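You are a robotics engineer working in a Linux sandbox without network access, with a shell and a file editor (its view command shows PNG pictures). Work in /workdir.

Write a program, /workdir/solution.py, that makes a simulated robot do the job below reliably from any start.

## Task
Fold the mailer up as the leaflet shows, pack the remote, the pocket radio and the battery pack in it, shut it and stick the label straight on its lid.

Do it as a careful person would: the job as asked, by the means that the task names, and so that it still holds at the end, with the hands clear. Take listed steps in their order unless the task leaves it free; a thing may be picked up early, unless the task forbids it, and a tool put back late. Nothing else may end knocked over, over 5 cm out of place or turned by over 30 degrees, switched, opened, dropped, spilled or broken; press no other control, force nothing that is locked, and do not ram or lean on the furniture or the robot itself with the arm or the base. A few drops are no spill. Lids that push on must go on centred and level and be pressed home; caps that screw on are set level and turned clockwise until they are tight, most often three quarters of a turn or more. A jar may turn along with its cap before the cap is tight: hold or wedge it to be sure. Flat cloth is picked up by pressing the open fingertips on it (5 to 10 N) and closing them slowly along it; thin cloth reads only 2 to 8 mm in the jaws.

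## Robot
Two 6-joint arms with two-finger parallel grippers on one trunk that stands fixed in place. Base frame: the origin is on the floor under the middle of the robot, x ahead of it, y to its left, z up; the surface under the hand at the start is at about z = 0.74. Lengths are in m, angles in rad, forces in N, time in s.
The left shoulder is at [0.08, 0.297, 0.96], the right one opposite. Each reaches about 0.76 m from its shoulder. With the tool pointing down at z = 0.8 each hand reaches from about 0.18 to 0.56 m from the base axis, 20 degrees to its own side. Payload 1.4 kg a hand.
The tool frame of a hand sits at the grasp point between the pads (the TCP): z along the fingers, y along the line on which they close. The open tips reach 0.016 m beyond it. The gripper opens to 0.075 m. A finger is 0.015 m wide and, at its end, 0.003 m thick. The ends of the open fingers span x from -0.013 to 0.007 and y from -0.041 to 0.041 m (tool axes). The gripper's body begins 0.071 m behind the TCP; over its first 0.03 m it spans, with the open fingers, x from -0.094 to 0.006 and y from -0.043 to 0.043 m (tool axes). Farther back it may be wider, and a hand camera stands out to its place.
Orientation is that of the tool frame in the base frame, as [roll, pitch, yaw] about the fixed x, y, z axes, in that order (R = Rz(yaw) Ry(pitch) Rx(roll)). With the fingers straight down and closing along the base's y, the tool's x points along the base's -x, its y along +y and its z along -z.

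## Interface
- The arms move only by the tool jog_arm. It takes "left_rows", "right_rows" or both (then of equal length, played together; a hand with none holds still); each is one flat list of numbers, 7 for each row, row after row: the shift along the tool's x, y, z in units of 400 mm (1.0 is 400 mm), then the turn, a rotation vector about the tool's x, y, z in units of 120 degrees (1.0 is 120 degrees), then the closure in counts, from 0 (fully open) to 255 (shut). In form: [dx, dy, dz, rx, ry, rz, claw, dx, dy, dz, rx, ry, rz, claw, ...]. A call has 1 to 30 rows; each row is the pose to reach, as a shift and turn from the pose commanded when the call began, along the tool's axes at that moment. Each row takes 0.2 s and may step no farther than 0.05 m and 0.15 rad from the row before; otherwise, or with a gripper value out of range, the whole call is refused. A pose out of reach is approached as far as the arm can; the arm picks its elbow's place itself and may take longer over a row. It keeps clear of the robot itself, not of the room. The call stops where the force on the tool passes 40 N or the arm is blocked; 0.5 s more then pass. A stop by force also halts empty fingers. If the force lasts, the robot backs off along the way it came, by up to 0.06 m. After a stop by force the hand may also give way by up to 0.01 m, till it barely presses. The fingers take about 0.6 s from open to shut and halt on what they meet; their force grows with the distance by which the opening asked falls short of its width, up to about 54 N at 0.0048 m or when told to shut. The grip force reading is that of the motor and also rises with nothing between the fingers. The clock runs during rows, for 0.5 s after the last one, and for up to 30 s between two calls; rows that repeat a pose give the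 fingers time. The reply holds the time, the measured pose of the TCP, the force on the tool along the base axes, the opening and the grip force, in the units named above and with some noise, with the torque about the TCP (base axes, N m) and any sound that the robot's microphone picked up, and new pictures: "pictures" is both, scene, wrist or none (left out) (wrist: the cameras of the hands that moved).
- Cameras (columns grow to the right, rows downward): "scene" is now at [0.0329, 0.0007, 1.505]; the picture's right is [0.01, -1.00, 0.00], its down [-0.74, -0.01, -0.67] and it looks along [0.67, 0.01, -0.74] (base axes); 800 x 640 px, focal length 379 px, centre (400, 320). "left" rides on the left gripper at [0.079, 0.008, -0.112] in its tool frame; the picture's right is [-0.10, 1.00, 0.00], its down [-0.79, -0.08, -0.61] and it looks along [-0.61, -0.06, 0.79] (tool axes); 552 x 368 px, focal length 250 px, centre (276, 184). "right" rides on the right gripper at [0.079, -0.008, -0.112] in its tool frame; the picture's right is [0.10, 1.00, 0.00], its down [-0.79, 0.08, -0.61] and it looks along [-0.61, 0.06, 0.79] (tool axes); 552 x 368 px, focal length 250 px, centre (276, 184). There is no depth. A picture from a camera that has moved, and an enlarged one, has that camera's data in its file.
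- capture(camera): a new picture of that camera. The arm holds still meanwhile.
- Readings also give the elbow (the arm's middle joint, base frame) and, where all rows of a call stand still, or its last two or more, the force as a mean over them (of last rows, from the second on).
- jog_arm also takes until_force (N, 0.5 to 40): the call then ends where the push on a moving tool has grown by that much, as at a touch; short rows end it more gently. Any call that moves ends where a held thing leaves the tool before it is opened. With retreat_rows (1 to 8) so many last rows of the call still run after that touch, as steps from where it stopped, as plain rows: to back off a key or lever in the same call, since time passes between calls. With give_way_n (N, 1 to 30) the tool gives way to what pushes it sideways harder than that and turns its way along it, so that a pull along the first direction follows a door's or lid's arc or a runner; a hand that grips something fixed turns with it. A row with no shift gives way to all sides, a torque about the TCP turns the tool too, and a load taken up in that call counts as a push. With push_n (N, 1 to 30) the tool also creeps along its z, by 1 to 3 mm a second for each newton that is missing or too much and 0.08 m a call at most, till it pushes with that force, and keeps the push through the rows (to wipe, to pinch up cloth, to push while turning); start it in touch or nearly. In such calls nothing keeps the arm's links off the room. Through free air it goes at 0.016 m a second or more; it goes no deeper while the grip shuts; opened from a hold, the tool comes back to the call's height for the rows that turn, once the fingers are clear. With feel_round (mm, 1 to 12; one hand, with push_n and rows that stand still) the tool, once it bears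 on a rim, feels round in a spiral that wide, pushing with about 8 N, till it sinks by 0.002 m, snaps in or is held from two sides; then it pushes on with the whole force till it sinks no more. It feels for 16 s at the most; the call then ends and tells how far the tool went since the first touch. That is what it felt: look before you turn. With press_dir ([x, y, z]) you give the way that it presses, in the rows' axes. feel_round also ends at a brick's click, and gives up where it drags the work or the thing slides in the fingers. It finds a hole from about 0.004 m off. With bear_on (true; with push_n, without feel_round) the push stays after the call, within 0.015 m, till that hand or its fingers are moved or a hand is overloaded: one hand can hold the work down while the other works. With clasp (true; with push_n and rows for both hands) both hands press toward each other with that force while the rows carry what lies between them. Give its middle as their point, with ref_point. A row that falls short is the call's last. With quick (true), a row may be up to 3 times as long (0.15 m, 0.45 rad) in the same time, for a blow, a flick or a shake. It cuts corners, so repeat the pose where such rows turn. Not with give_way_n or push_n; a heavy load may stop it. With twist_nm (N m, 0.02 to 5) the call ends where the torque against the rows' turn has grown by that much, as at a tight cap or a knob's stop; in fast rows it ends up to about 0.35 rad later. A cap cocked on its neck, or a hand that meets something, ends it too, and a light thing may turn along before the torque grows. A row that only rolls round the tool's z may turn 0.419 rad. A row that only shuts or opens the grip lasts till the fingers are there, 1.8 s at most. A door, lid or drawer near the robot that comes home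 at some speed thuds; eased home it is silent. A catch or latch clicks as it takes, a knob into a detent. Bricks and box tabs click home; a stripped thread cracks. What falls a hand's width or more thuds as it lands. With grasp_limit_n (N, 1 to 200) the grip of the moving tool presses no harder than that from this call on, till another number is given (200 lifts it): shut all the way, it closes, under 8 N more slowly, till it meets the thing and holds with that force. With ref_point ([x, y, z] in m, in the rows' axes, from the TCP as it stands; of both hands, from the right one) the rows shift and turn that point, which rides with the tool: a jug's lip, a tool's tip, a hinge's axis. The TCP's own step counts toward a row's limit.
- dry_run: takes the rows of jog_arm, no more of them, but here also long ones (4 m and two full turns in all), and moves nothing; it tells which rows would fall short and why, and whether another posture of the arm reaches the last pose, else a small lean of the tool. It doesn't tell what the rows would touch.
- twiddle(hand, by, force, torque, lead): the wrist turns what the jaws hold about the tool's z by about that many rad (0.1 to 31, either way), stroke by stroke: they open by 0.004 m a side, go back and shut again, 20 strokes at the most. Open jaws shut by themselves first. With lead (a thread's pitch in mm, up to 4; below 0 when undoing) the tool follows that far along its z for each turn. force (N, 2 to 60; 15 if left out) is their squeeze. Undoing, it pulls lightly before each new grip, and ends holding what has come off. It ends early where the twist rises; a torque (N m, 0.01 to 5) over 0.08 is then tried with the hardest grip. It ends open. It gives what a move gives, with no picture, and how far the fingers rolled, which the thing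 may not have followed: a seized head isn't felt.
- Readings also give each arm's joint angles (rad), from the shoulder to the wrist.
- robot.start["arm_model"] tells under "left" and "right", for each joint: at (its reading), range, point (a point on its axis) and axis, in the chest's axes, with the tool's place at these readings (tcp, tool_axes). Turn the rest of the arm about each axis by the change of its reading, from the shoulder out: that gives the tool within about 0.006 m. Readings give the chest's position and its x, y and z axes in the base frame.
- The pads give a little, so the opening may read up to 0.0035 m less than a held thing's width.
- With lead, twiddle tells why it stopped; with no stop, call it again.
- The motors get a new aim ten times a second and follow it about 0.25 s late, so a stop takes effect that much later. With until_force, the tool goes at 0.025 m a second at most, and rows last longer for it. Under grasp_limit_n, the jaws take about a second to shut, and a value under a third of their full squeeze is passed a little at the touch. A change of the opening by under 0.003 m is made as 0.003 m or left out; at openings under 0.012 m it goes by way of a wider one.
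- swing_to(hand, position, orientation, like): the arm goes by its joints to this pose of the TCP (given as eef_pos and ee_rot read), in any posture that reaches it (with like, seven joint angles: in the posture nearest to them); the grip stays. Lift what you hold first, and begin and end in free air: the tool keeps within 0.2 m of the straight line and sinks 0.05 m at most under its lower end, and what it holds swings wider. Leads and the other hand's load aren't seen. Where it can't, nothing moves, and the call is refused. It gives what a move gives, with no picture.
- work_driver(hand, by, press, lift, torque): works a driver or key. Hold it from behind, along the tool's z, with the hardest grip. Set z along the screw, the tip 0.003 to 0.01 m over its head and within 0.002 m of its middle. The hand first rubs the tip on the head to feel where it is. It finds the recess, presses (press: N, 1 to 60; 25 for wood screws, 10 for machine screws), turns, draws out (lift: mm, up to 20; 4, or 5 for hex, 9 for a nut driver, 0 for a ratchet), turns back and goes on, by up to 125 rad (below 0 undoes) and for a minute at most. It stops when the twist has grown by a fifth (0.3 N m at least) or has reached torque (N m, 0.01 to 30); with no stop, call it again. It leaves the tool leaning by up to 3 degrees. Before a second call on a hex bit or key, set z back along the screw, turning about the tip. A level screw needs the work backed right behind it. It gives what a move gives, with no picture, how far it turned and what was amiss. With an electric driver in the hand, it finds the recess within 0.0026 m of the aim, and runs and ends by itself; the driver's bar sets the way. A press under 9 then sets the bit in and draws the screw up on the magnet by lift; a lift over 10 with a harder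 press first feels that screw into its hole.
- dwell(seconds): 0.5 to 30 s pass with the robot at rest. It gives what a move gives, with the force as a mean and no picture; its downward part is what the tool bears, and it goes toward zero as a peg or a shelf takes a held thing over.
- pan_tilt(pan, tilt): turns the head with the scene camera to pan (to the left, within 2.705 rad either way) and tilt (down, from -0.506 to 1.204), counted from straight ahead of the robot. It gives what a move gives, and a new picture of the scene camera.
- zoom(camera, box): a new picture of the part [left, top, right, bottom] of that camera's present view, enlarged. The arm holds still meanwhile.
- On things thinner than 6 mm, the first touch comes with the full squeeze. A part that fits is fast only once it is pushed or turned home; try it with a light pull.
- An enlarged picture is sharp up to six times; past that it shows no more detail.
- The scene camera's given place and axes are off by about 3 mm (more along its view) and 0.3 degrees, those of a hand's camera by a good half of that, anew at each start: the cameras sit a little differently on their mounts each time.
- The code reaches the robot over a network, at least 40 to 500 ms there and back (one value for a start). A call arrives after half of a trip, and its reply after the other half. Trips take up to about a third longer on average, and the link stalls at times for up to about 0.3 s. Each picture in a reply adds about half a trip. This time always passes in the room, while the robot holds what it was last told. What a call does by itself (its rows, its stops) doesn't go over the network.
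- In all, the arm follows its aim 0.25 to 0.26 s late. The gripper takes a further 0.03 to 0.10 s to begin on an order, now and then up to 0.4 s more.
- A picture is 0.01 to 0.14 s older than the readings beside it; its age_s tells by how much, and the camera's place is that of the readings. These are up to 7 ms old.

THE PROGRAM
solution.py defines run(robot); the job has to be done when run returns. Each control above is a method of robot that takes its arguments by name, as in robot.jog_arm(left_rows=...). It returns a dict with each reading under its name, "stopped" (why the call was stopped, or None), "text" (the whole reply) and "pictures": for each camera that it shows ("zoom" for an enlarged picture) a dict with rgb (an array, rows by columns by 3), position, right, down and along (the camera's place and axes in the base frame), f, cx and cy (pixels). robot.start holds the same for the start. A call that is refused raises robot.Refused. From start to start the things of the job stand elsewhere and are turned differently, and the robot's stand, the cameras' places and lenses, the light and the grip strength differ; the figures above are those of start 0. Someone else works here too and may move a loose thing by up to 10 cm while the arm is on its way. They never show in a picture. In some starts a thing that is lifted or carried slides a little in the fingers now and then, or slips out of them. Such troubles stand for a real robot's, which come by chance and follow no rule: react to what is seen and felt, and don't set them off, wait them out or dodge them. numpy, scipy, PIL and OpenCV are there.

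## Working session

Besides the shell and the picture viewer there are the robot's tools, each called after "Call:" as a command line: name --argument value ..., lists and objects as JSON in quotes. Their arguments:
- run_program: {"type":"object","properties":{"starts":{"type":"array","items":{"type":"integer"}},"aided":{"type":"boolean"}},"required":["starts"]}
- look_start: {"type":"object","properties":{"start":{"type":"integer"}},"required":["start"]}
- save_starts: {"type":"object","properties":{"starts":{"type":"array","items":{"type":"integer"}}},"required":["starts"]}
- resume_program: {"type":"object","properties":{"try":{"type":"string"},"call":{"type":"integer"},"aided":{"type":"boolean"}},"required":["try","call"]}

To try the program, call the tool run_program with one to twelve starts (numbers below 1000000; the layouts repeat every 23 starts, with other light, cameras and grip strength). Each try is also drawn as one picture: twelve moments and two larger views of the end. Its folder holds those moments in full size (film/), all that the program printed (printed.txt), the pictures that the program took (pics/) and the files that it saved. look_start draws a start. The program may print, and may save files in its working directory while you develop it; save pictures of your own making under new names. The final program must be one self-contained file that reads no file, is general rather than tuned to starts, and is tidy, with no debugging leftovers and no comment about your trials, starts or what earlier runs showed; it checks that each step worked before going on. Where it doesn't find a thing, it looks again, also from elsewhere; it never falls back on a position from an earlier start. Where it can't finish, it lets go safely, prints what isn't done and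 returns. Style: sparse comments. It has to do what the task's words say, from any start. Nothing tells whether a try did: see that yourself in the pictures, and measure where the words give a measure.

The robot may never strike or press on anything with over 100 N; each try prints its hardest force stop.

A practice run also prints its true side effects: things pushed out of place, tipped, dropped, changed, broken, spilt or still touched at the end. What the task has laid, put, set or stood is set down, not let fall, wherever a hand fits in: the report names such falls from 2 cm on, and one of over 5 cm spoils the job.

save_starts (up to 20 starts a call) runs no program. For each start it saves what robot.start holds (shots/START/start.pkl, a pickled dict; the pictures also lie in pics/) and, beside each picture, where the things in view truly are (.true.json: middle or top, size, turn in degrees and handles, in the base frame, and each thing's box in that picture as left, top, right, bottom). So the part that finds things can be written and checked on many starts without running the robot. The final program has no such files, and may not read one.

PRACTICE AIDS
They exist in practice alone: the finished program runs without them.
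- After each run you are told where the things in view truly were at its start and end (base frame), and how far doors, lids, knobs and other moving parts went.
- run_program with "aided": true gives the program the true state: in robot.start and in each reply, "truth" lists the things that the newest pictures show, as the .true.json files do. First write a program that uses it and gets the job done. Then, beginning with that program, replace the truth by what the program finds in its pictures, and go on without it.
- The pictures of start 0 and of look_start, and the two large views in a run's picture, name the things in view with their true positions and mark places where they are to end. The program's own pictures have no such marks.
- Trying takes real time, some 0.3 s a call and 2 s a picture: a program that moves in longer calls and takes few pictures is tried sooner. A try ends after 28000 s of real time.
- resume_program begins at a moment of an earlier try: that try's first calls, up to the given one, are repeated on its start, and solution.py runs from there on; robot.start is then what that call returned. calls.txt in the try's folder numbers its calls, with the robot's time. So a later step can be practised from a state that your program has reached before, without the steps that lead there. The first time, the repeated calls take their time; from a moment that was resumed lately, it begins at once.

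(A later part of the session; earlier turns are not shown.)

```bash
cd /workdir && cat src/d_see.py src/e_survey.py src/f_plan.py src/x_dev.py
```

```text
# ---------------------------------------------------------------- seeing
def tints(view):
    """Brownness, log brightness, and a brownness that blurs evenly across edges."""
    if not hasattr(view, 'tints'):
        im = cv2.GaussianBlur(view.rgb.astype(np.float32), (0, 0), 0.8)
        total = im.sum(2) + 20
        warm = im[..., 0] - im[..., 2]
        view.tints = warm / total, np.log(total), warm / np.percentile(total[::4, ::4], 85)
    return view.tints


def robot_mask(view, arms, grow=5):
    """Where the arms and hands lie in a picture."""
    mask = np.zeros((view.h, view.w), np.uint8)
    ball = np.array([unit(p) for p in np.array(np.meshgrid(*[[-1, 0, 1]] * 3)).reshape(3, -1).T if p.any()])
    for arm in arms:
        T = arm.now
        joints = apply(arm.stand(arm.error), arm.chain.frames(arm.q + arm.error[6:])[1])
        hulls = [apply(T, h) for h in hand_hulls(arm.gap)]
        if np.linalg.norm(view.T[:3, 3] - apply(T, arm.camera[:3, 3])) < 0.03:
            hulls = hulls[:5]
        else:
            hulls += [np.vstack([joints[i] + r * ball, joints[j] + r * ball])
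                      for i, j, r in ((1, 2, 0.055), (2, 3, 0.06), (3, 4, 0.055), (4, 5, 0.055))]
        for hull in hulls:
            hull = hull[apply(inv(view.T), hull)[:, 2] > 0.015]
            if len(hull) > 2:
                cv2.fillConvexPoly(mask, cv2.convexHull(np.clip(view.project(hull), -9000, 9000).astype(np.int32)), 1)
    return cv2.dilate(mask, np.ones((2 * grow + 1,) * 2, np.uint8)).astype(np.float32)


def flat_outline():
    P, N = (np.vstack([r[i][r[2]] for r in RIMS.values()]) for i in (0, 1))
    keep = ~np.any([inside(p[3], (P + 0.006 * N)[:, :2]) for p in PANELS.values()], 0) & (abs(P[:, 0]) < 0.238)
    P, N = list(P[keep]), list(N[keep])
    for sx in (-1, 1):
        for y in (-0.053, -0.010, 0.0, 0.010, 0.053):
            P, N = P + [vec(sx * 0.2386, y, 0)], N + [vec(sx, 0, 0)]
    return np.array(P), np.array(N)


FLAT = flat_outline()


def edge_search(view, image, uv, n, reach, mask):
    """Strongest fall of `image` along each normal: its offset and its strength."""
    s = np.arange(-reach, reach + 0.1, 0.5)
    U = uv[:, None] + n[:, None] * s[:, None]
    g = view.sample(image, U - n[:, None]) - view.sample(image, U + n[:, None])
    g *= (view.sample(mask, U) < 0.01) & (U > 3).all(-1) & (U < [view.w - 4, view.h - 4]).all(-1)
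    g *= (view.sample(mask, uv[:, None]) < 0.01) & (uv > 3).all(1)[:, None] & (uv < [view.w - 4, view.h - 4]).all(1)[:, None]
    best = g.max(1)
    w = np.maximum(g - 0.5 * best[:, None], 0) * (abs(s - s[g.argmax(1)][:, None]) < 2.1) + 1e-9
    return (w * s).sum(1) / w.sum(1), best


def image_normals(view, P, along, out, T=None):
    uv = view.project(P, T)
    t = view.project(P + 0.001 * along, T) - uv
    n = np.c_[t[:, 1], -t[:, 0]] / (np.linalg.norm(t, axis=1)[:, None] + 1e-9)
    return uv, n * np.where(((view.project(P + 0.001 * out, T) - uv) * n).sum(1) < 0, -1, 1)[:, None]


def camera_from_blank(view, B, mask, reaches, doubt):
    """The camera's pose that fits the flat blank's outline; also its covariance and the share that fits."""
    P, N = apply(B, FLAT[0] + [0, 0, CARD]), FLAT[1] @ B[:3, :3].T
    T = view.T
    for reach in reaches:
        E = P - np.outer(((T[:3, 3] - P) * N).sum(1) > 0, UP * CARD / 4)
        uv, n = image_normals(view, E, np.cross(UP, N), N, T)
        offset, strength = edge_search(view, tints(view)[2], uv, n, reach, mask)
        ok = (strength > 0.03) & (apply(inv(T), E)[:, 2] > 0.03)
        if ok.sum() < 30:
            return T, np.eye(6), 0.0
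        E, goal, n = E[ok], (uv + n * offset[:, None])[ok], n[ok]

        def misfit(x):
            moved = T @ pose(rot(x[:3]), x[3:6])
            D = inv(view.T) @ moved
            return np.r_[((view.project(E, moved) - goal) * n).sum(1) + x[6],
                         rotvec(D[:3, :3]) / doubt[0], D[:3, 3] / doubt[1], x[6] / 0.15]
        fit = least_squares(misfit, np.zeros(7), loss='cauchy', f_scale=max(0.7, reach / 6), max_nfev=15)
        T = T @ pose(rot(fit.x[:3]), fit.x[3:6])
    return T, np.linalg.inv(fit.jac.T @ fit.jac)[:6, :6], np.mean(abs(fit.fun[:-7]) < 1.2)


def top_view(view, image, z, step):
    """Resample a picture on a level plane; rows run along the base's x, columns along its y."""
    x, y = np.meshgrid(np.arange(0.0, 0.95, step), np.arange(-0.75, 0.85, step), indexing='ij')
    uv = view.project(np.stack([x, y, np.full_like(x, z)], -1)).astype(np.float32)
    return cv2.remap(image, uv[..., 0], uv[..., 1], cv2.INTER_LINEAR), lambda r, c: vec(r * step, c * step - 0.75)


def flat_pose(x, y, yaw):
    return pose(rot([0, 0, yaw]), (x, y, TABLE))


def yaw_of(T):
    return np.arctan2(T[1, 0], T[0, 0])


def find_blank(view, mask):
    """Rough pose of the flat blank, by matching its shape with the brown in the picture."""
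    step, half = 0.004, 90
    brown = tints(view)[0]
    score, place = top_view(view, (np.clip((brown - 0.10) / 0.04, -1, 1) * (1 - mask)).astype(np.float32), TABLE, step)
    score = cv2.copyMakeBorder(score, half, half, half, half, cv2.BORDER_CONSTANT, value=0)
    best = (-1, None)
    for yaw in rad(np.arange(0, 360, 3)):
        shape = np.zeros((2 * half + 1,) * 2, np.uint8)
        for panel in PANELS.values():
            cv2.fillPoly(shape, [np.round((panel[3] @ rot([0, 0, yaw])[:2, :2].T)[:, ::-1] / step + half).astype(np.int32)], 1)
        template = 2.0 * shape - cv2.dilate(shape, np.ones((9, 9), np.uint8))
        _, value, _, (c, r) = cv2.minMaxLoc(cv2.matchTemplate(score, template.astype(np.float32), cv2.TM_CCORR))
        best = max(best, (value / abs(template).sum(), flat_pose(*place(r, c), yaw)), key=lambda b: b[0])
    return best[1] if best[0] > 0.4 else None


def find_fingertips(arm, views):
    """Where the open fingertips show in a hand camera, from pictures with different backgrounds."""
    bright = np.percentile([v.rgb.astype(np.float32).sum(2) for v in views], 75, axis=0).astype(np.float32)
    found = []
    for s in (-1, 1):
        point = vec(0.006, s * (arm.gap / 2 + 0.001), 0.0145)
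        grid = np.stack(np.meshgrid(np.arange(-12, 12, 0.2), np.arange(-9, 12, 0.2)), -1) + views[0].project(point, arm.mount)
        patch = views[0].sample(bright, grid)
        dark = patch < (np.percentile(patch[-15:], 10) + np.median(patch[:10])) / 2
        _, labels = cv2.connectedComponents(dark.astype(np.uint8))
        finger = labels == np.bincount(labels[-1][dark[-1]], minlength=1).argmax()
        top = np.argmax(finger.sum(1) >= 8)
        if 0 < top < 90:
            found.append((point, vec(grid[top:top + 5][finger[top:top + 5], 0].mean(), grid[top, 0, 1])))
    return [(point, (uv - views[0].c) / views[0].f) for point, uv in found]


# ---------------------------------------------------------------- getting ready
def rest_pose(arm):
    return tool_at(vec(0.2, arm.side * (0.47 if arm.side > 0 else 0.42), 0.98), -UP, vec(-1, -0.8 * arm.side, 0))


def corners(B, angles):
    F = panel_frames(B, angles)
    return np.vstack([apply(F[n], np.c_[p[3], np.zeros(len(p[3]))]) for n, p in PANELS.items()])


def azimuth_from(arm, point):
    d = point - arm.chain.point[0]
    return np.degrees(np.arctan2(d[1], d[0]))


class Job:
    def __init__(self, robot):
        self.bot = Robot(robot)
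        self.left, self.right = self.bot.arms
        self.B, self.angles, self.things = None, {}, {}

    def at(self, x, y, z):
        """A point given in mm in the mailer's frame."""
        return apply(self.B, vec(x, y, z) / 1000)

    def tool(self, tip, azimuth, tilt, roll=0.0):
        """Tool pose in the mailer's frame; at roll 0 the camera trails under the hand, at 90 it is on its left."""
        T = tool_at(vec(*tip) / 1000, heading(azimuth, tilt), heading(azimuth, tilt - 90))
        return self.B @ T @ pose(rot([0, 0, rad(roll)]))

    def tip_of(self, arm):
        return apply(inv(self.B), arm.tip) * 1000

    def park(self, *arms):
        self.bot.travel({a: rest_pose(a) for a in arms or self.bot.arms})

    def survey(self):
        """Find the blank, and level the head camera on it."""
        bot = self.bot
        self.park()
        for target in (vec(0.44, 0, TABLE), vec(0.44, 0.25, TABLE), vec(0.44, -0.25, TABLE)):
            view = bot.turn_head(target)
            B = find_blank(view, robot_mask(view, bot.arms))
            if B is None:
                continue
            view = bot.overview(corners(B, {}))
            mask = robot_mask(view, bot.arms, 15)
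            T, _, share = camera_from_blank(view, B, mask, (40, 25, 15, 8, 4, 3), (0.1, 0.1))
            if share > 0.6:
                seen = view.T @ inv(T) @ B
                self.B = flat_pose(*view.on_plane(view.project(seen[:3, 3]), TABLE)[:2], yaw_of(seen))
                bot.head_fix = self.B @ inv(seen)
                print('blank', self.B[:3, 3], np.degrees(yaw_of(self.B)), 'fix', seen[:3, 3] - self.B[:3, 3], np.degrees(rotvec(bot.head_fix[:3, :3])), share)
                return
        raise Trouble('the flat mailer was not found')

    def sight(self, arm, view, reaches, doubt):
        T, cov, share = camera_from_blank(view, self.B, robot_mask(view, self.bot.arms, 8), reaches, doubt)
        if share > 0.75:
            cov = cov + np.diag([0.002 ** 2] * 3 + [0.0005 ** 2] * 3)
            return arm.q, T, np.linalg.cholesky(np.linalg.inv(cov)).T

    def learn_arm(self, arm):
        """Look at the blank from several postures and fit the arm's errors."""
        bot, views = self.bot, []
        middle = apply(self.B, [0, 0.05, 0]) * 0.5 + vec(0.4, 0, TABLE) * 0.5
        for dx, dy, z, tilt, swing, roll in ((-0.04, 0.10, 0.95, 0, 0, 0), (0.02, 0.02, 0.90, 15, 15, 50), (0.03, -0.06, 0.87, 30, 0, 85),
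                                             (-0.08, -0.04, 0.85, 10, -25, 30), (-0.09, 0.08, 0.86, 10, -30, -40),
                                             (0.0, 0.05, 0.85, 25, 10, -85), (0.06, 0.11, 0.88, 20, -20, -45), (-0.02, 0.0, 0.92, 12, 20, 0)):
            tip = vec(middle[0] + dx, middle[1] + arm.side * dy, z)
            azimuth = azimuth_from(arm, tip)
            reach = np.linalg.norm((tip - arm.chain.point[0])[:2])
            out = heading(azimuth, 90)
            along = rot(out * rad(swing * arm.side)) @ heading(azimuth, max(tilt, 250 * (reach - 0.44)))
            T = tool_at(tip, along, -out) @ pose(rot([0, 0, rad(roll * arm.side)]))
            T = arm.true(arm.joints_for(T, arm.chain.at, 0.08)[0])
            view = bot.hand_view(arm, bot.travel({arm: (T, OPEN)}, pictures='wrist'))
            views.append(view)
            sight = self.sight(arm, view, (36, 28, 20, 12, 8, 5, 3) if len(arm.sights) < 2 else (12, 8, 5, 3), (0.2, 0.03))
            if sight:
                arm.sights.append(sight)
                arm.calibrate()
        arm.fingertips = find_fingertips(arm, views)
        misfit = arm.calibrate()
        print(arm.hand, len(arm.sights), len(arm.fingertips), 'rms', misfit.std(), 'base', arm.error[:6] * 1e3, np.degrees(arm.error[6:]), 'cam', (inv(arm.mount) @ arm.camera)[:3, 3] * 1e3)
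        if len(arm.sights) < 4:
            raise Trouble(f'the {arm.hand} hand camera did not see the mailer')

    def get_ready(self):
        self.survey()
        for arm in self.bot.arms:
            self.learn_arm(arm)
            self.park(arm)


# ---------------------------------------------------------------- finding room for the hands
def other(job, arm):
    return job.right if arm is job.left else job.left


def blocks(job, angles=None):
    return FIXED + list(job.things.values()) + panel_blocks(job.B, {**job.angles, **(angles or {})})


def choose(job, arm, stroke, ranges, states=None, gap=0.0, avoid=None, name=''):
    """The arguments of `stroke`, out of all in `ranges`, whose poses are in reach and have most room.

    The first value of each range is the one liked best. `states` gives the panels' angles at each pose."""
    index = np.array(list(np.ndindex(*map(len, ranges))))
    options = [[r[i] for r, i in zip(ranges, row)] for row in index]
    q, miss = arm.joints_for(np.array([stroke(*o) for o in options]), arm.chain.at)
    slack = arm.slack(q).min(1)
    ok = np.flatnonzero((miss.max(1) < 0.001) & (slack > 0.03))
    if not len(ok):
        raise Trouble(f'the {arm.hand} arm cannot reach {name}')
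    balls = arm.balls(q[ok], gap)
    room = np.min([(gap_to_blocks(balls[:, k], blocks(job, state)) - ROOM).min(1)
                   for k, state in enumerate(states or [None] * q.shape[1])], 0)
    if avoid is not None:
        room = np.minimum(room, [gap_to_balls(b, avoid).min() - 0.012 for b in balls])
    score = np.minimum(room, 0) * 3 + np.minimum(room, 0.012) + 0.02 * np.minimum(slack[ok], 0.3) - 0.0007 * index[ok].sum(1)
    best = score.argmax()
    print('  choose', name, arm.hand, options[ok[best]], 'room %.0f slack %.2f' % (room[best] * 1e3, slack[ok[best]]))
    return options[ok[best]], balls[best]


def go(job, arm, T, claw=None, **options):
    """Take a hand to a pose by a way that is clear of everything."""
    goal, miss = arm.joints_for(T, arm.chain.at)
    job.bot.note_miss(arm, miss, -1)
    claw = arm.claw if claw is None else claw
    near, beside = blocks(job), other(job, arm)
    beside = beside.balls(beside.q, beside.gap)
    gaps = [0.075 * (1 - c / SHUT) for c in (arm.claw, claw)]

    def clearance(balls):
        return np.minimum(gap_to_blocks(balls, near), gap_to_balls(balls, beside))
    ends = np.array([arm.aim_q, goal])
    at_ends = [arm.balls(q, g) for q, g in zip(ends, gaps)]
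    at_ends = [(b[:, :3], clearance(b)) for b in at_ends]

    def judge(vias):
        route = np.concatenate([np.broadcast_to(ends[0], (len(vias), 1, 6)), vias, np.broadcast_to(goal, (len(vias), 1, 6))], 1)
        Q = np.concatenate([np.linspace(route[:, k], route[:, k + 1], n, axis=1)[:, 1:] for k, n in enumerate((8, 17, 8))], 1)
        lack = 0
        for part, gap in [(slice(0, 16), gaps[0]), (slice(7, None), gaps[1])] if gaps[0] != gaps[1] else [(slice(None), gaps[0])]:
            balls = arm.balls(Q[:, part], gap)
            P = balls[..., :3]
            wanted = np.minimum(0.022, np.minimum(*[c - 0.002 + 0.15 * np.linalg.norm(P - p, axis=-1) for p, c in at_ends]))
            stride = np.linalg.norm(np.gradient(P, axis=1), axis=-1)
            lack = np.maximum(lack, (wanted + np.maximum(stride / 2 - 0.012, 0) - clearance(balls)).max((1, 2)))
        return lack, abs(np.diff(route, axis=1)).max(2).sum(1)
    raised = [arm.joints_for(np.array([shifted(arm.true(q), h * UP) for q in ends]), ends, 0.1)[0] for h in (0.03, 0.06, 0.1, 0.16)]
    vias = np.array([np.linspace(*ends, 6)[[1, 4]]] + raised + [[a[0], b[1]] for a in raised for b in raised])
    dice = np.random.default_rng(0)
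    for spread in (0.3, 0.2, 0.3, 0.12, 0.2, 0.08, 0.05, 0):
        lack, length = judge(vias)
        order = np.argsort(lack + 0.002 * length)
        if lack[order[0]] < 0.002 or not spread:
            break
        best = vias[order[:4]]
        vias = np.concatenate([best, np.repeat(best, 20, 0) + dice.normal(0, spread, (80, 2, 6)) * [0.6, 0.6, 0.8, 1, 1, 1]])
        vias = np.clip(vias, arm.chain.range[:, 0] + 0.05, arm.chain.range[:, 1] - 0.05)
    if lack[order[0]] > 0.003:
        print('  go', arm.hand, 'lack %.0f' % (lack[order[0]] * 1e3), 'ends', [round(c.min() * 1e3) for _, c in at_ends])
    if lack[order[0]] > 0.02:
        raise Trouble(f'the {arm.hand} hand found no clear way')
    a, b = vias[order[0]]
    return job.bot.glide({arm: [(a, arm.claw), ((a + b) / 2, claw), (b, claw), (goal, claw)]}, **options)


def go_both(job, goals):
    """Take the hands to their (pose, claw), the one first whose goal is free."""
    def room(arm):
        T, claw = goals[arm]
        beside = other(job, arm)
        return gap_to_balls(arm.balls(arm.joints_for(T, arm.chain.at)[0], 0.075 * (1 - claw / SHUT)), beside.balls(beside.q, beside.gap)).min()
    order = sorted(goals, key=room, reverse=True)
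    if room(order[0]) < 0.01:
        go(job, other(job, order[0]), rest_pose(other(job, order[0])))
    for arm in order:
        go(job, arm, *goals[arm])


import pickle as _pickle
from PIL import Image as _Image
def save(name, obj):
    _pickle.dump(obj, open(name + '.pkl', 'wb'))
def savepic(name, pic):
    _Image.fromarray(pic['rgb'] if isinstance(pic, dict) else pic).save(name + '.png')
np.set_printoptions(precision=4, suppress=True, linewidth=160)
import base64 as _b64, zlib as _zlib
def checkpoint(job, name):
    bot = job.bot
    def plain(o):
        return {k: v for k, v in o.__dict__.items() if k not in ('robot', 'bot', 'left', 'right', 'arms', 'chain', 'reply', 'head', 'arm', 'view')}
    save('ck_' + name, dict(job=plain(job), bot=plain(bot), arms=[plain(a) for a in bot.arms], chains=[a.chain.__dict__ for a in bot.arms],
                            head={k: v for k, v in bot.head.__dict__.items() if k not in ('rgb', 'tints')}, calls=bot.calls))
    print('CHECKPOINT', name, 'call', bot.calls, 'clock', bot.reply.get('clock'))
def restore(robot):
    d = _pickle.loads(_zlib.decompress(_b64.b64decode(STATE)))
    def make(cls, dd):
        o = cls.__new__(cls); o.__dict__.update(dd); return o
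    job = make(Job, d['job']); bot = job.bot = make(Robot, d['bot']); bot.robot = robot
    bot.arms = tuple(make(Arm, a) for a in d['arms']); bot.left, bot.right = job.left, job.right = bot.arms
    for a, c in zip(bot.arms, d['chains']): a.chain = make(Chain, c)
    bot.head = make(View, d['head']); bot.reply = robot.start
    return job
def truth(reply):
    return {t['name'].replace('mailer ', ''): t for t in reply.get('truth', [])}
def tell(job, reply=None):
    T = truth(reply or job.bot.reply)
    m = T.get('mailer')
    print('   TRUE', m and (m['centre'], m['yaw'], m['tilt']), {n: t['now'] for n, t in T.items() if t.get('now')})
_shots = []
def snap(job, name, size=0.2):
    v = job.bot.overview(apply(job.B, [[x, y, z] for x in (-size, size) for y in (-0.12, 0.15) for z in (0, 0.15)]), 0.0)
    print('SNAP', len(_shots), name); tell(job)
    im = v.rgb.copy(); cv2.putText(im, f'{len(_shots)} {name}', (8, 28), 0, 0.9, (255, 255, 0), 2)
    _shots.append(cv2.resize(im, (500, 400), interpolation=cv2.INTER_AREA))
    S = _shots + [0 * _shots[0]] * (-len(_shots) % 3)
    savepic('sheet', np.vstack([np.hstack(S[i:i + 3]) for i in range(0, len(S), 3)]))
    save(f'snap{len(_shots) - 1}', dict(view={k: x for k, x in v.__dict__.items() if k != 'tints'}, truth=job.bot.reply.get('truth'), B=job.B,
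         arms=[dict(q=a.q, gap=a.gap) for a in job.bot.arms]))
    return v
def st(job, tag=''):
    r = job.bot.reply
    print(tag, *[f"{a.hand[0]} tip {job.tip_of(a).round(1)} aim {(apply(inv(job.B) @ a.aim, [0, 0, TIP]) * 1e3).round(1)} F {a.force} gap {a.gap}" for a in job.bot.arms], r['stopped'] or '',
          [l for l in r['text'].split('\n') if 'sound' in l or 'heard' in l or 'click' in l] or '')
def wsnap(job, arm, name, box=None):
    if box: v = job.bot.call('zoom', camera=arm.hand, box=box)['pictures']['zoom']['rgb']
    else: v = job.bot.hand_view(arm).rgb
    print('SNAP', len(_shots), name); tell(job)
    im = np.zeros((400, 500, 3), np.uint8); im[:333] = cv2.resize(v, (500, 333), interpolation=cv2.INTER_AREA)
    cv2.putText(im, f'{len(_shots)} {name}', (8, 370), 0, 0.9, (255, 255, 0), 2)
    _shots.append(im)
    S = _shots + [0 * _shots[0]] * (-len(_shots) % 3)
    savepic('sheet', np.vstack([np.hstack(S[i:i + 3]) for i in range(0, len(S), 3)]))
def s1(job, a, tag=''):
    r = job.bot.reply; T = truth(r); m = T.get('mailer')
    print(tag, a.hand[0], job.tip_of(a).round(1), 'aim', (apply(inv(job.B) @ a.aim, [0, 0, TIP]) * 1e3).round(1), 'F', a.force, m and (m['centre'], m['yaw'], m['tilt']), {n: t['now'] for n, t in T.items() if t.get('now')})
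def true_B(reply):
    T = truth(reply); m = T.get('mailer')
    if not m: return None
    yaw = rad(m['yaw'])
    return flat_pose(m['centre'][0], m['centre'][1], yaw)
def follow(job):
    """move job.B by what the truth has moved since the first call"""
    now = true_B(job.bot.reply)
    if now is None: return
    if not hasattr(job, 'B_link'): job.B_link = job.B @ inv(now)
    job.B = job.B_link @ now
def finger_pose(job, T, gap, toward):
    """shift T so that the pad on the `toward` (box frame) side has its tip where the shut tip was"""
    s = np.sign(T[:3, 1] @ (job.B[:3, :3] @ vec(*toward)))
    return shifted(T, -s * gap / 2 * T[:3, 1])
_log = []
_call = Robot.call
def _logged(self, name, **args):
    r = _call(self, name, **args)
    if 'left_eef_pos' in r:
        _log.append(dict(n=self.calls, name=name, clock=r.get('clock'), truth=r.get('truth'), stopped=r['stopped'], text=r['text'][-200:],
                         **{a.hand: dict(q=a.q, order=a.order, aim_q=a.aim_q, lead=a.lead, F=a.force, M=r.get(a.hand + '_ft_torque'), gap=a.gap, grip=r[a.hand + '_gripper_force']) for a in self.arms}))
        save('log', _log)
    return r
Robot.call = _logged
def angles_of(reply):
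    short = lambda n: ''.join(w[0] for w in n.split()[:-1]) + '_' + n.split()[-1] if ' ' in n else n
    return {short(n): t['now'] for n, t in truth(reply).items() if abs(t.get('now', 0)) > 0.15}
def say(job, a, tag, point=(0, 0, TIP)):
    r = job.bot.reply; m = truth(r).get('mailer'); at = lambda T: (apply(inv(job.B) @ T, point) * 1e3).round(1)
    print(job.bot.calls, tag, a.hand[0], at(a.now), 'aim', at(a.aim), 'F', (a.force @ job.B[:3, :3]).round(1), m and (*m['centre'][:2], m['yaw'], m['tilt']), angles_of(r), r['stopped'] or '')
def look(job, name, p=(0, 50, 60), s=0.2):
    c = vec(*p) / 1000
    v = job.bot.overview(apply(job.B, [c + s * vec(a, b, 0) for a in (-1, 1) for b in (-1, 1)]), 0.0)
    im = v.rgb.copy(); cv2.putText(im, f'{len(_shots)} {name}', (8, 28), 0, 0.9, (255, 255, 0), 2)
    save(f'snap{len(_shots)}', dict(view={k: x for k, x in v.__dict__.items() if k != 'tints'}, truth=job.bot.reply.get('truth'), B=job.B,
         arms=[dict(q=a.q, gap=a.gap) for a in job.bot.arms]))
    _shots.append(cv2.resize(im, (450, 360), interpolation=cv2.INTER_AREA))
    S = _shots + [0 * _shots[0]] * (-len(_shots) % 3)
    savepic('sheet', np.vstack([np.hstack(S[i:i + 3]) for i in range(0, len(S), 3)]))
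    print(job.bot.calls, 'LOOK', len(_shots) - 1, name, angles_of(job.bot.reply))
def closeup(job, arm, name, point, half=46):
    uv = View(dict(rgb=np.zeros((368, 552, 3)), f=250, cx=276, cy=184, right=[1, 0, 0], down=[0, 1, 0], along=[0, 0, 1], position=[0, 0, 0])).project(vec(*point), arm.camera)
    box = [int(uv[0] - half), int(uv[1] - half * 2 / 3), int(uv[0] + half), int(uv[1] + half * 2 / 3)]
    v = job.bot.call('zoom', camera=arm.hand, box=box)['pictures']['zoom']['rgb']
    im = np.zeros((360, 450, 3), np.uint8); im[:300] = np.clip(cv2.resize(v, (450, 300), interpolation=cv2.INTER_AREA) * 1.5, 0, 255)
    cv2.putText(im, f'{len(_shots)} {name}', (8, 340), 0, 0.8, (255, 255, 0), 2); _shots.append(im)
    S = _shots + [0 * _shots[0]] * (-len(_shots) % 3)
    savepic('sheet', np.vstack([np.hstack(S[i:i + 3]) for i in range(0, len(S), 3)]))
```

```bash
cd /workdir && for f in lib1 e19b e20b e21b e22b e24b e25b; do echo "#### $f"; cat tmp/$f.py; done; cat tmp/fake.py tmp/ik.py tmp/lg3.py
```

```text
#### lib1
def setup(robot):
    global job,bot,L,R,W
    job=restore(robot)
    bot,L,R=job.bot,job.left,job.right
    W=lambda *f: job.B[:3,:3]@vec(*f)
    if not getattr(job,'things',None):
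        job.things={n:(pose(rot([0,0,rad(a)]),c),vec(*s)/2) for n,c,s,a in (('feeder',(0.622,-0.303,0.777),(0.12,0.118,0.075),-107),
           ('remote',(0.586,0.256,0.748),(0.135,0.04,0.016),99),('radio',(0.322,0.414,0.749),(0.092,0.054,0.018),83),('battery',(0.488,0.218,0.748),(0.048,0.046,0.016),-44))}
    sync()
NAMES={'front wall':'front','back wall':'back','lid':'lid','tuck flap':'flap'}
for _s,_S in (('left','L'),('right','R')):
    for _a,_b in (('front ear','fear'),('back ear','bear'),('lid wing','wing'),('outer wall','outer'),('wall top','top'),('inner wall','inner')): NAMES[_s+' '+_a]=_b+_S
def sync(**fake):
    follow(job)
    job.angles.update(fake)
    for n,t in truth(bot.reply).items():
        if n in NAMES and 'now' in t: job.angles[NAMES[n]]=t['now']
def angles_of(reply):
    return {NAMES[n]:t['now'] for n,t in truth(reply).items() if n in NAMES and abs(t.get('now',0))>0.5}
def hold(arm,xs,ys,azs,avoid,states=None,f=17,claw=SHUT,tilts=(35,20,45,10),rolls=(0,180,-30,30,-60,60,-90,90),name='hold',first=None):
    st=states or [None]
    o,_=choose(job,arm,lambda x,y,a,t,r:[job.tool((x,y,5),a,t,r)]*len(st),(xs,ys,azs,tilts,rolls),st,0.075*(1-claw/255),avoid,name)
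    H=arm.held=job.tool((o[0],o[1],5),*o[2:])
    go_both(job,{arm:(shifted(H,0.025*UP),claw),**({other(job,arm):first} if first else {})})
    bot.move({arm:[shifted(H,0.007*UP),arm.pressing(H,W(0,0,-2)),arm.pressing(H,W(0,0,-f))]},speed=0.1); say(job,arm,name)
def let_go(arm,lift=0.025):
    bot.move({arm:[arm.held,shifted(arm.held,lift*UP)]})
def park(*arms):
    for a in arms: go(job,a,rest_pose(a))
def pinch_lift(arm,edge,az,length,roll,squeeze=16,press=22,steps=(8,16,24)):
    d=heading(az,90); edge=vec(*edge,0); b=edge+75*d+3*UP
    def g(a,tilt,gap=75):
        return job.tool(a+gap/2*(d*np.cos(rad(tilt))+UP*np.sin(rad(tilt))),az,tilt,roll)
    s=np.sign(g(edge,0)[:3,1]@W(*(-d))); pt=lambda:(0,s*arm.gap/2,TIP)
    P=lambda p: job.at(*p)
    go(job,arm,g(edge-7*d+30*UP,8),OPEN); bot.move({arm:g(edge-7*d+9*UP,8)}); bot.settle({arm:g(edge-7*d+9*UP,8)},0.002,1)
    bot.move({arm:[arm.pressing(g(edge-7*d,8),W(0,0,-2),P(edge)),arm.pressing(g(edge+3*d,8),W(0,0,-2)+W(*d),P(edge))]},speed=0.04); say(job,arm,'touch',pt())
    edge=edge+3*d; b=b+3*d
    bot.move({arm:[arm.pressing(g(edge,2.3),W(0,0,-3)),arm.pressing(g(edge,2.3),W(0,0,-press))]},speed=0.08); say(job,arm,'press',pt())
    bot.grip({arm:SHUT},grasp_limit_n=squeeze); say(job,arm,f'squeeze {arm.gap} {bot.reply[arm.hand+"_gripper_force"]}',pt())
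    for th in steps:
        a=edge+length*(d-d*np.cos(rad(th))+UP*np.sin(rad(th))); v=b-a
        T=g(a,np.degrees(np.arctan2(v[2],v@d)),np.linalg.norm(v))
        bot.move({arm:arm.pressing(T,W(0,0,-press),P(b))},speed=0.03); say(job,arm,f'th {th} {arm.gap}',pt())
        if 0<arm.gap<0.05: break
    bot.move({arm:(T,SHUT)}); bot.grip({arm:OPEN},grasp_limit_n=200)
    bot.move({arm:[shifted(T,W(*(-0.012*d+0.015*UP))),g(edge+70*UP,0)]}); say(job,arm,'off'); sync()
def on(panel,x,y,z,**angles):
    return apply(panel_frames(np.eye(4),{**job.angles,**angles})[panel],vec(x,y,z)/1000)*1000
def normal(panel,**angles):
    return panel_frames(job.B,{**job.angles,**angles})[panel][:3,2]
def mirror(s,az,roll=None):
    return (az if s<0 else 180-az) if roll is None else ((az,roll) if s<0 else (180-az,-roll))
def fold_ear(name,s):
    arm=L if s<0 else R; hand=other(job,arm); ear=name+('L' if s<0 else 'R'); t=-1 if name=='fear' else 1
    def tip(e,a0,a1,tilt,roll):
        az,roll=mirror(s,-t*np.interp(e,(0,150),(a0,a1)),roll)
        return job.tool(on(ear,s*148,t*90,-4,**{ear:e}),az,tilt,roll)
    E=(-12,0,30,60,90,120,150)
    o,swept=choose(job,arm,lambda *o:[tip(e,*o) for e in E],((40,25,10,-5),(-20,-35,0,-50),(45,35,55,63),(-90,-45,0,-135,180)),[{ear:max(e,0)} for e in E],0,name=ear)
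    hold(hand,(s*40,s*15,-s*10),(0,-t*20),[mirror(-s,a) for a in (0,20,40,-20)],swept,[{ear:e} for e in (0,90,150)],tilts=(20,35,10),first=(tip(-20,*o),SHUT))
    for e in (30,60,90,120,150):
        bot.move({arm:[arm.pressing(tip(k,*o),(3.5-k/100)*normal(ear,**{ear:k})) for k in (e-15,e)]},speed=0.12); say(job,arm,f'{ear} {e}')
    look(job,ear,(s*80,t*40,30),0.12)
    bot.move({arm:[tip(e,*o) for e in (135,120,100,80,60,45)]}); say(job,arm,'back'); sync(**{ear:85})
    let_go(hand)
#### e19b
def run(robot):
    setup(robot)
    pinch_lift(R,(50,-129.3),90,65.3,-90,squeeze=20,press=22,steps=(6,12,18,23,28,34,40,46)); sync(front=25)
    def p(x,a,r=141,out=8,az=8,tilt=50,roll=-90):
        return job.tool((x,64+r*np.cos(rad(a))+out*np.sin(rad(a)),r*np.sin(rad(a))-out*np.cos(rad(a))),az,tilt,roll)
    go(job,L,p(-200,25),SHUT)
    checkpoint(job,'front1')
    if job.angles['front']<10: return
    H=R.held=job.tool((30,-110,5),90,0,-90)
    bot.move({R:[(shifted(H,0.05*UP),SHUT),shifted(H,0.007*UP),R.pressing(H,W(0,0,-8))]},speed=0.1); say(job,R,'seesaw')
    look(job,'seesaw',(0,50,50))
    bot.move({L:[p(-185,6),p(-120,6)]}); say(job,L,'under')
    let_go(R,0.06); say(job,R,'released'); sync()
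    A=(15,35,60,85,105)
    swept=L.balls(L.joints_for(np.array([p(-90,a) for a in A]),L.chain.at)[0],0)
    hold(R,(0,20,40),(25,10,-5),(140,120,160,180),swept,[{'back':a} for a in A])
    for a in (15,35,60):
        bot.move({L:p(-100,a)},speed=0.1); say(job,L,f'arc {a}')
    look(job,'60',(0,100,60),.2); sync(back=60)
    if job.angles['back']<10: return
    bot.move({L:[p(-80,a) for a in (75,90,105)]},speed=0.1); say(job,L,f'arc 105')
    look(job,'105',(0,50,60),.2); sync(back=105)
    checkpoint(job,'b105')
#### e20b
def run(robot):
    setup(robot)
    def spot(x,a,r,out=0): return (x,64+r*np.cos(rad(a))+out*np.sin(rad(a)),r*np.sin(rad(a))-out*np.cos(rad(a)))
    def pad(a,az,k,x=-120,r=150): return finger_pose(job,job.tool(spot(x,a,r),az,60+min(a,30)/4,-90+k*a),0.075,(0,-np.sin(rad(a))/2,-1) if 0 else (0,0,-1))
    A=(2,15,35,60,80,95)
    (az,k),swept=choose(job,L,lambda az,k:[pad(a,az,k) for a in A],((25,30,20,35),(0.4,0.3,0.5,0.2,0)),[{'back':a+9} for a in A],0.075,name='lift lid')
    go(job,L,shifted(pad(2,az,k,-175),0.02*UP),OPEN)
    H=R.held=job.tool((30,-110,5),90,0,-90)
    bot.move({R:[(shifted(H,0.05*UP),SHUT),shifted(H,0.007*UP),R.pressing(H,W(0,0,-6))]},speed=0.1); say(job,R,'seesaw')
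    bot.move({L:[pad(2,az,k,-175),pad(2,az,k,-120)]}); say(job,L,'under')
    let_go(R,0.06); say(job,R,'released'); sync()
    hold(R,(0,20,40),(25,18),(160,140,180,120),swept,[{'back':a+5} for a in A])
    for a in (15,30,45,60):
        bot.move({L:L.pressing(pad(a,az,k),W(1,-3*np.sin(rad(a)),3*np.cos(rad(a))))},speed=0.1); say(job,L,f'arc {a}')
    look(job,'60',(0,100,60),.2); sync(back=60)
    if job.angles['back']<10: return
    for a in (75,85,95):
        bot.move({L:L.pressing(pad(a,az,k),W(1,-2*np.sin(rad(a)),2*np.cos(rad(a))))},speed=0.1); say(job,L,f'arc {a}')
    look(job,'105',(0,50,60),.2); sync(back=105)
    bot.move({L:[pad(a,az,k) for a in (75,60,45,35)]+[pad(32,az,k,-185)]}); say(job,L,'back'); sync(back=48)
    let_go(R)
    checkpoint(job,'b105')
    def tip(a,turn,x):
        t=np.interp(a,(40,90,140,170),(0,1,2,3)); f=lambda *v: np.interp(t,range(4),v)
        return job.tool(spot(f(-120,x,x,x),a,f(140,130,100,55),3),f(22,-20,-20,-20)+turn,f(58,48,35,25),-90)
    A=(34,60,90,115,140,155,170)
    (turn,x),swept=choose(job,L,lambda *o:[tip(a,*o) for a in A],((0,8,-8,16),(-20,-40,0)),[{'back':a+f} for a,f in zip(A,(15,12,0,0,0,0,0))],0,name='push lid')
    hold(R,(205,195),(10,-10),(180,165,195,150),swept,[{'back':a} for a in A],claw=OPEN,rolls=(0,180))
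    go(job,L,shifted(tip(34,turn,x),W(-.05,0,0)),SHUT)
    bot.move({L:[tip(a,turn,x) for a in (34,48,60,75,90)]}); say(job,L,'90')
    for a in (115,140,155,168):
        bot.move({L:[tip(a-7,turn,x),tip(a,turn,x)]},speed=0.1); say(job,L,f'arc {a}')
    bot.move({L:L.pressing(tip(176,turn,x),W(0,0,-8))},speed=0.05); say(job,L,f'pressed')
    look(job,'flat',(0,0,0),0.2)
    bot.move({L:[tip(a,turn,x) for a in (168,155,140,128,115,100,90,75,60)]}); say(job,L,f'back'); sync(back=80)
    let_go(R)
    park(L,R)
    checkpoint(job,'back')
    look(job,'up',(0,50,60),0.2); say(job,L,'out')
#### e21b
def run(robot):
    setup(robot)
    def spot(x,a,r,out=0): return (x,64+r*np.cos(rad(a))+out*np.sin(rad(a)),r*np.sin(rad(a))-out*np.cos(rad(a)))
    job.angles.update(back=36,wingL=18)
    def tip(a,turn,x):
        t=np.interp(a,(40,90,140),(0,1,2)); f=lambda *v: np.interp(t,range(3),v)
        return job.tool(spot(f(-120,x,x),a,f(140,115,95),3),f(22,-20,-20)+turn,f(58,48,35),-90)
    A=(34,60,90,115,142)
    (turn,x),swept=choose(job,L,lambda *o:[tip(a,*o) for a in A],((0,8,-8,16),(-20,-40,0)),[{'back':a+f} for a,f in zip(A,(15,12,0,0,0))],0,name='push lid')
    hold(R,(205,195),(10,-10),(180,165,195,150),swept,[{'back':a} for a in A],claw=OPEN,rolls=(0,180))
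    go(job,L,shifted(tip(34,turn,x),W(-.05,0,0)),SHUT)
    bot.move({L:[tip(a,turn,x) for a in (34,48,60,75,90,105,120,135)]}); say(job,L,'135')
    bot.move({L:L.pressing(tip(143,turn,x),4*normal('back',back=140))},speed=0.05,rest=5); say(job,L,f'pressed')
    bot.move({L:[tip(a,turn,x) for a in (128,115,100,90,75,60)]}); say(job,L,f'back'); sync(back=78)
    let_go(R)
    def f(a,tilt,x):
        T=job.tool(on('front',x,-64-np.interp(a,(10,50),(62,55)),-1,front=a),90,tilt,-90)
        return finger_pose(job,T,0.075,(0,-1,0))
    for top,ys in ((95,(-40,-30)),(143,(10,20,0))):
        a0=job.angles['front']-11; A=np.linspace(a0,top,6)
        o,swept=choose(job,R,lambda *o:[f(a,*o) for a in A],((20,15,10,25),(35,20,50)),[{'front':a+8*(a<30)} for a in A],0.075,name='front')
        hold(L,(-30,-50,-70),ys,(0,-20,20,-40),swept,[{'front':a} for a in A],first=(shifted(f(a0,*o),W(0,-0.012,0.003)),OPEN))
        bot.move({R:f(a0,*o)})
        bot.move({L:L.pressing(L.held,W(0,-3,-17))})
        for a in A[1:]:
            bot.move({R:[R.pressing(f(k,*o),np.interp(k,(10,45,140),(0,8,5))*normal('front',front=k)) for k in (a-8,a)]},speed=0.1); say(job,R,f'front {a:.0f}')
        look(job,'front',(0,-30,30),0.15)
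        bot.move({R:[f(a,*o) for a in np.linspace(top-10,top-80,5)]}); say(job,R,'back'); sync(front=top-60)
        let_go(L)
    checkpoint(job,'walls')
    fold_ear('fear',1)
    fold_ear('bear',1)
    checkpoint(job,'earsR')
    park(L,R); look(job,'end',(0,0,50)); 
#### e22b
def ear_plan(name,s,avoid=None):
    arm=L if s<0 else R; ear=name+('L' if s<0 else 'R'); t=-1 if name=='fear' else 1
    def tip(e,a0,a1,tilt,roll):
        az,roll=mirror(s,-t*np.interp(e,(0,150),(a0,a1)),roll)
        return job.tool(on(ear,s*145,t*90,-4,**{ear:e}),az,tilt,roll)
    E=(-15,0,30,60,90,120,145)
    o,swept=choose(job,arm,lambda *o:[tip(e,*o) for e in E],((40,25,10,-5),(-20,-35,0,-50),(45,35,55,63),(-90,-45,0,-135,180)),[{ear:max(e,0)} for e in E],0,avoid,name=ear)
    return ear,lambda e:tip(e,*o),swept
def ear_stroke(arm,ear,tip):
    go(job,arm,tip(-25),SHUT)
    for e in (30,60,90,120,145):
        bot.move({arm:[arm.pressing(tip(k),(3.5-k/100)*normal(ear,**{ear:k})) for k in (e-15,e)]},speed=0.12); say(job,arm,f'{ear} {e}')
    look(job,ear,(80,0,30),0.12)
    bot.move({arm:[tip(e) for e in (135,120,100,80,60,45)]}); say(job,arm,'back'); sync(**{ear:75})
def run(robot):
    setup(robot); s=1; arm=R; S='R'
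    plans=[ear_plan(n,s) for n in ('fear','bear')]
    hold(L,(-30,-50,-10),(0,-15),(0,20,-20),np.concatenate([p[2] for p in plans]),tilts=(35,20),first=(plans[0][1](-25),SHUT))
    sync()
    for n in ('fear','bear'):
        ear,tip,_=ear_plan(n,s,L.balls(L.q,0))
        ear_stroke(arm,ear,tip)
    checkpoint(job,'earsR')
    def pad(a,r,dz=0,t=45):
        return finger_pose(job,job.tool((103+r*np.cos(rad(a)),0,r*np.sin(rad(a))+dz),180,t,90),0.075,(1,0,-1))
    pt=lambda:(0,np.sign(pad(0,0)[:3,1]@W(1,0,-1))*arm.gap/2,TIP)
    go(job,arm,pad(0,146,30),OPEN); bot.move({arm:pad(0,146,8)}); bot.settle({arm:pad(0,146,8)},0.002,1); say(job,arm,'above',pt())
    bot.move({arm:[pad(0,145,-2),pad(0,142,0.5),pad(0,120,0.5)]},speed=0.04); say(job,arm,'scoop',pt())
    for a in (10,25,45,70):
        bot.move({arm:[arm.pressing(pad(k,120,0,45-k/3),3*normal('outerR',outerR=k)) for k in (a-7,a)]},speed=0.08); say(job,arm,f'arc {a}',pt())
    bot.move({arm:[pad(55,120,0,27),pad(35,120,0,33),pad(20,135,0,38),pad(20,160,0,38)]}); say(job,arm,'back',pt()); sync(outerR=30)
    look(job,'lifted',(110,0,30),0.14)
    checkpoint(job,'liftR')
    park(R)
#### e24b
def clamp(arm,x=20,wall=62):
    s=1 if arm is R else -1
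    C=lambda dy,z: job.tool((s*x,-64+dy,z),180*(s>0),30,0)
    dy=-33*np.cos(rad(wall))
    go(job,arm,C(dy,80),OPEN)
    bot.move({arm:[C(dy,14),(C(dy,11),claw_for(0.045))]}); 
    bot.move({arm:(C(0,10),SHUT)},speed=0.02,rest=6,grasp_limit_n=35); say(job,arm,f'clamped {arm.gap}')
    arm.held=C(0,6)
    bot.move({arm:arm.pressing(arm.held,W(0,0,-15))},speed=0.1); say(job,arm,'pressed')
def run(robot):
    setup(robot); s=1; arm=R; S='R'
    let_go(L); sync()
    clamp(L); sync(front=90)
    def tip(o,f,r,tilt,gap=0):
        ang=dict(outerR=o,topR=f/2,innerR=f/2)
        T=job.tool(on('innerR',168+r,0,-3,**ang) if r>0 else on('outerR',168+r,0,-3,**ang),180-tilt/4,tilt,90)
        return finger_pose(job,T,gap,(-1,0,0))
    U=lambda x,z: job.tool((x,0,z),165.5,58,90)
    go(job,arm,U(260,16),SHUT)
    tilted=job.B@hinge(vec(-0.238,0,0),vec(0,-1,0),rad(7))@inv(job.B)@L.held
    bot.move({L:[L.held,tilted]}); say(job,L,'tilted')
    bot.move({arm:[U(245,10),U(210,10)]},speed=0.08); say(job,arm,'under')
    bot.move({L:[L.held,L.pressing(L.held,W(0,0,-15))]},speed=0.1); say(job,L,'down'); sync()
    checkpoint(job,'under')
    for x in (185,165,148):
        bot.move({arm:arm.pressing(U(x,10),W(-3,0,3))},speed=0.08); say(job,arm,f'plough {x}')
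    look(job,'plough',(130,0,30),0.14)
    for a in (25,45,70,90):
        bot.move({arm:[arm.pressing(tip(k,0,-18,58-k/4),6*normal('outerR',outerR=k)) for k in (a-8,a)]},speed=0.1); say(job,arm,f'arc {a}')
    look(job,'up',(100,0,50),0.12)
    checkpoint(job,'o90')
    for o,f,r,t,g in ((90,5,15,35,0),(90,10,40,32,0),(90,35,42,22,0),(90,55,42,12,0.02),(90,75,42,3,0.06),(90,95,42,0,0.07),(90,120,42,0,0.06),(90,140,42,0,0.042)):
        ang=dict(outerR=o,topR=f/2,innerR=f/2)
        bot.move({arm:(arm.pressing(tip(o,f,r,t,g),5*normal('innerR',**ang)*min(1,(150-f)/40)),claw_for(g))},speed=0.05); say(job,arm,f'roll {o} {f}')
        if f in (35,75,120): look(job,f'roll {f}',(80,0,50),0.12)
    checkpoint(job,'straddle')
    bot.move({arm:(job.tool((100,0,22),180,0,90),SHUT)},speed=0.02,rest=7,grasp_limit_n=40); say(job,arm,f'squeezed {arm.gap}')
    look(job,'squeezed',(80,0,50),0.12)
    bot.grip({arm:claw_for(0.04)}); say(job,arm,'opened')
    bot.move({arm:job.tool((100,0,100),180,0,90)}); sync()
    park(R); look(job,'end',(60,0,30),0.12)
    checkpoint(job,'sideR')
#### e25b
def run(robot):
    setup(robot)
    def f(a,tilt=15,x=35):
        T=job.tool(on('front',x,-64-55,-1,front=a),90,tilt,-90)
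        return finger_pose(job,T,0.075,(0,-1,0))
    H=L.held=job.tool((-70,20,5),0,45,0)
    bot.move({L:[shifted(H,0.007*UP),L.pressing(H,W(0,-1,-17))]},speed=0.1); say(job,L,'hold')
    for top,force,wait in ((105,3,25),(132,3,0.5),(132,3,5),(132,3,25),(140,10,0.5),(145,16,0.5),(145,16,20)):
        bot.move({R:[R.pressing(f(k),force*min(1,(k-60)/60)*normal('front',front=k)) for k in np.linspace(75,top,6)]},speed=0.12); say(job,R,f'front {top} {force}')
        bot.call('dwell',seconds=wait); say(job,R,f'after {wait}')
        bot.move({R:[f(a) for a in np.linspace(top-10,62,6)]}); say(job,R,'back')
    bot.call('dwell',seconds=20); say(job,R,f'later')
"""kinematic dry run of solution.py:  python3 tmp/fake.py"""
import sys,os,pickle,numpy as np
src=open('/workdir/solution.py').read()
os.makedirs('/tmp/fake',exist_ok=True); os.chdir('/tmp/fake')
G={}; exec(src,G); globals().update({k:v for k,v in G.items() if not k.startswith('__')})
class Refused(Exception): pass
class Fake:
    Refused=Refused
    def __init__(s):
        s.start={}; j=restore(s); s.job=j
        s.order={a.hand:a.order.copy() for a in j.bot.arms}; s.q={a.hand:a.q.copy() for a in j.bot.arms}; s.claw={a.hand:a.claw for a in j.bot.arms}
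        s.arms={a.hand:a for a in j.bot.arms}; s.t=0; s.n=j.bot.calls; s.log=[]; s.start=s.reply(0)
    def reply(s,dt,pics=()):
        s.t+=dt+0.3; r=dict(clock=s.t,stopped=None,text='',pictures={})
        for h in HANDS:
            T=s.arms[h].chain.frames(s.q[h])[0]
            r[h+'_eef_pos']=T[:3,3].tolist(); r[h+'_ee_rot']=Rotation.from_matrix(T[:3,:3]).as_euler('xyz').tolist()
            r[h+'_joint angles']=np.insert(s.q[h],2,0).tolist(); r[h+'_finger_gap']=round(0.075*(1-s.claw[h]/255),4); r[h+'_wrist_force']=[0,0,0]; r[h+'_gripper_force']=0
        for k in ('scene','zoom','left','right'):
            r['pictures'][k]=dict(rgb=np.zeros((640,800,3),np.uint8),f=379,cx=400,cy=320,position=[0.03,0,1.5],right=[0,-1,0],down=[-.74,0,-.67],along=[.67,0,-.74])
        return r
    def check(s):
        out=[]
        for h in HANDS:
            a=s.arms[h]; T=a.true(s.q[h]); z=min(apply(T,x)[:,2].min() for x in hand_hulls(0.075*(1-s.claw[h]/255))[1:2]+hand_hulls(0.075*(1-s.claw[h]/255))[3:])
            r=a.chain.range; out+=[(z-TABLE)*1e3,np.minimum(s.q[h]-r[:,0],r[:,1]-s.q[h]).min()]
        A,B=(s.arms[h].balls(s.q[h],0.075*(1-s.claw[h]/255)) for h in HANDS); out+=[1e3*gap_to_balls(A,B).min(),1e3*min(gap_to_blocks(A,FIXED[1:]).min(),gap_to_blocks(B,FIXED[1:]).min())]
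        s.log.append((s.n,dict(s.q),dict(s.claw)))
        return out
    def jog_arm(s,**k):
        s.n+=1; rows={h:np.reshape(k[h+'_rows'],(-1,7)) for h in HANDS if h+'_rows' in k}; n=len(next(iter(rows.values()))); assert n<=30
        O=dict(s.order); C=[]
        for i in range(n):
            for h,r in rows.items():
                T=O[h]@pose(rot(r[i,3:6]*rad(120)),r[i,:3]*0.4); d,a=apart(T,s.order[h])
                if d>0.05 or a>0.15: print('   FAKE refused step',h,i,d,a)
                s.order[h]=T; s.q[h],m=s.arms[h].chain.solve(T,s.q[h]); s.claw[h]=r[i,6]
                if m>0.002: print('   FAKE miss',h,i,m)
            C.append(s.check())
        c=np.min(C,0); bad=min(c[0],c[2])<-75 or min(c[1],c[3])<0.02 or c[4:].min()<2
        if bad or '-v' in sys.argv: print('   call',s.n,'rows',n,'zbody L %.0f R %.0f  jmargin L %.2f R %.2f'%(c[0],c[2],c[1],c[3]),'clear',c[4:].round(0),'<<<<<<' if bad else '')
        return s.reply(0.2*n+0.5)
    def swing_to(s,hand,position,orientation,like):
        s.n+=1; s.order[hand]=pose(Rotation.from_euler('xyz',orientation).as_matrix(),position); q0=s.q[hand]; q1=np.array(like)[Chain.JOINTS]; C=[]
        for t in np.linspace(0,1,12): s.q[hand]=q0+(q1-q0)*t; C.append(s.check())
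        print('   call',s.n,'swing',np.min(C,0).round(2)); return s.reply(2)
    def __getattr__(s,name):
        if name.startswith('_'): raise AttributeError
        def f(**k): s.n+=1; return s.reply(k.get('seconds',0))
        return f
f=Fake()
try: G['run'](f)
finally: print('sim time',f.t); pickle.dump(f.log,open('log.pkl','wb'))
import glob,pickle,zlib,base64
for f in sorted(glob.glob('src/[a-x]_*.py')): exec(open(f).read())
def load(ck):
    global STATE
    STATE=base64.b64encode(zlib.compress(open(ck,'rb').read()))
    class R: start={}
    return restore(R)
def chk(job,arm,T,tag=''):
    q,m=arm.joints_for(T,arm.chain.at); r=arm.chain.range
    print(tag,arm.hand,q.round(2),'miss %.3f'%m,'margin %.2f'%np.minimum(q-r[:,0],r[:,1]-q).min(),'cam',(apply(inv(job.B)@T,[.085,0,-.12])*1e3).round(0))
import sys,pickle
exec(open('tmp/ik.py').read())
run=sys.argv[1]; log=pickle.load(open(run+'/log.pkl','rb')); job=load(sys.argv[2])
for e in log:
    if len(sys.argv)>3 and not int(sys.argv[3])<=e['n']<=int(sys.argv[4]): continue
    T={t['name'].replace('mailer ',''):t for t in e['truth'] or []}; m=T.get('mailer')
    tips=[(apply(inv(job.B)@a.true(e[a.hand]['q']),[0,0,TIP])*1e3).round(0) for a in job.bot.arms]
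    print(e['n'],e['name'][:4],'%.0f'%e['clock'],*tips,m and (m['centre'][:2],m['yaw'],m['tilt']),{n[:14]:t['now'] for n,t in T.items() if abs(t.get('now',0))>2},e['stopped'] or '')
```

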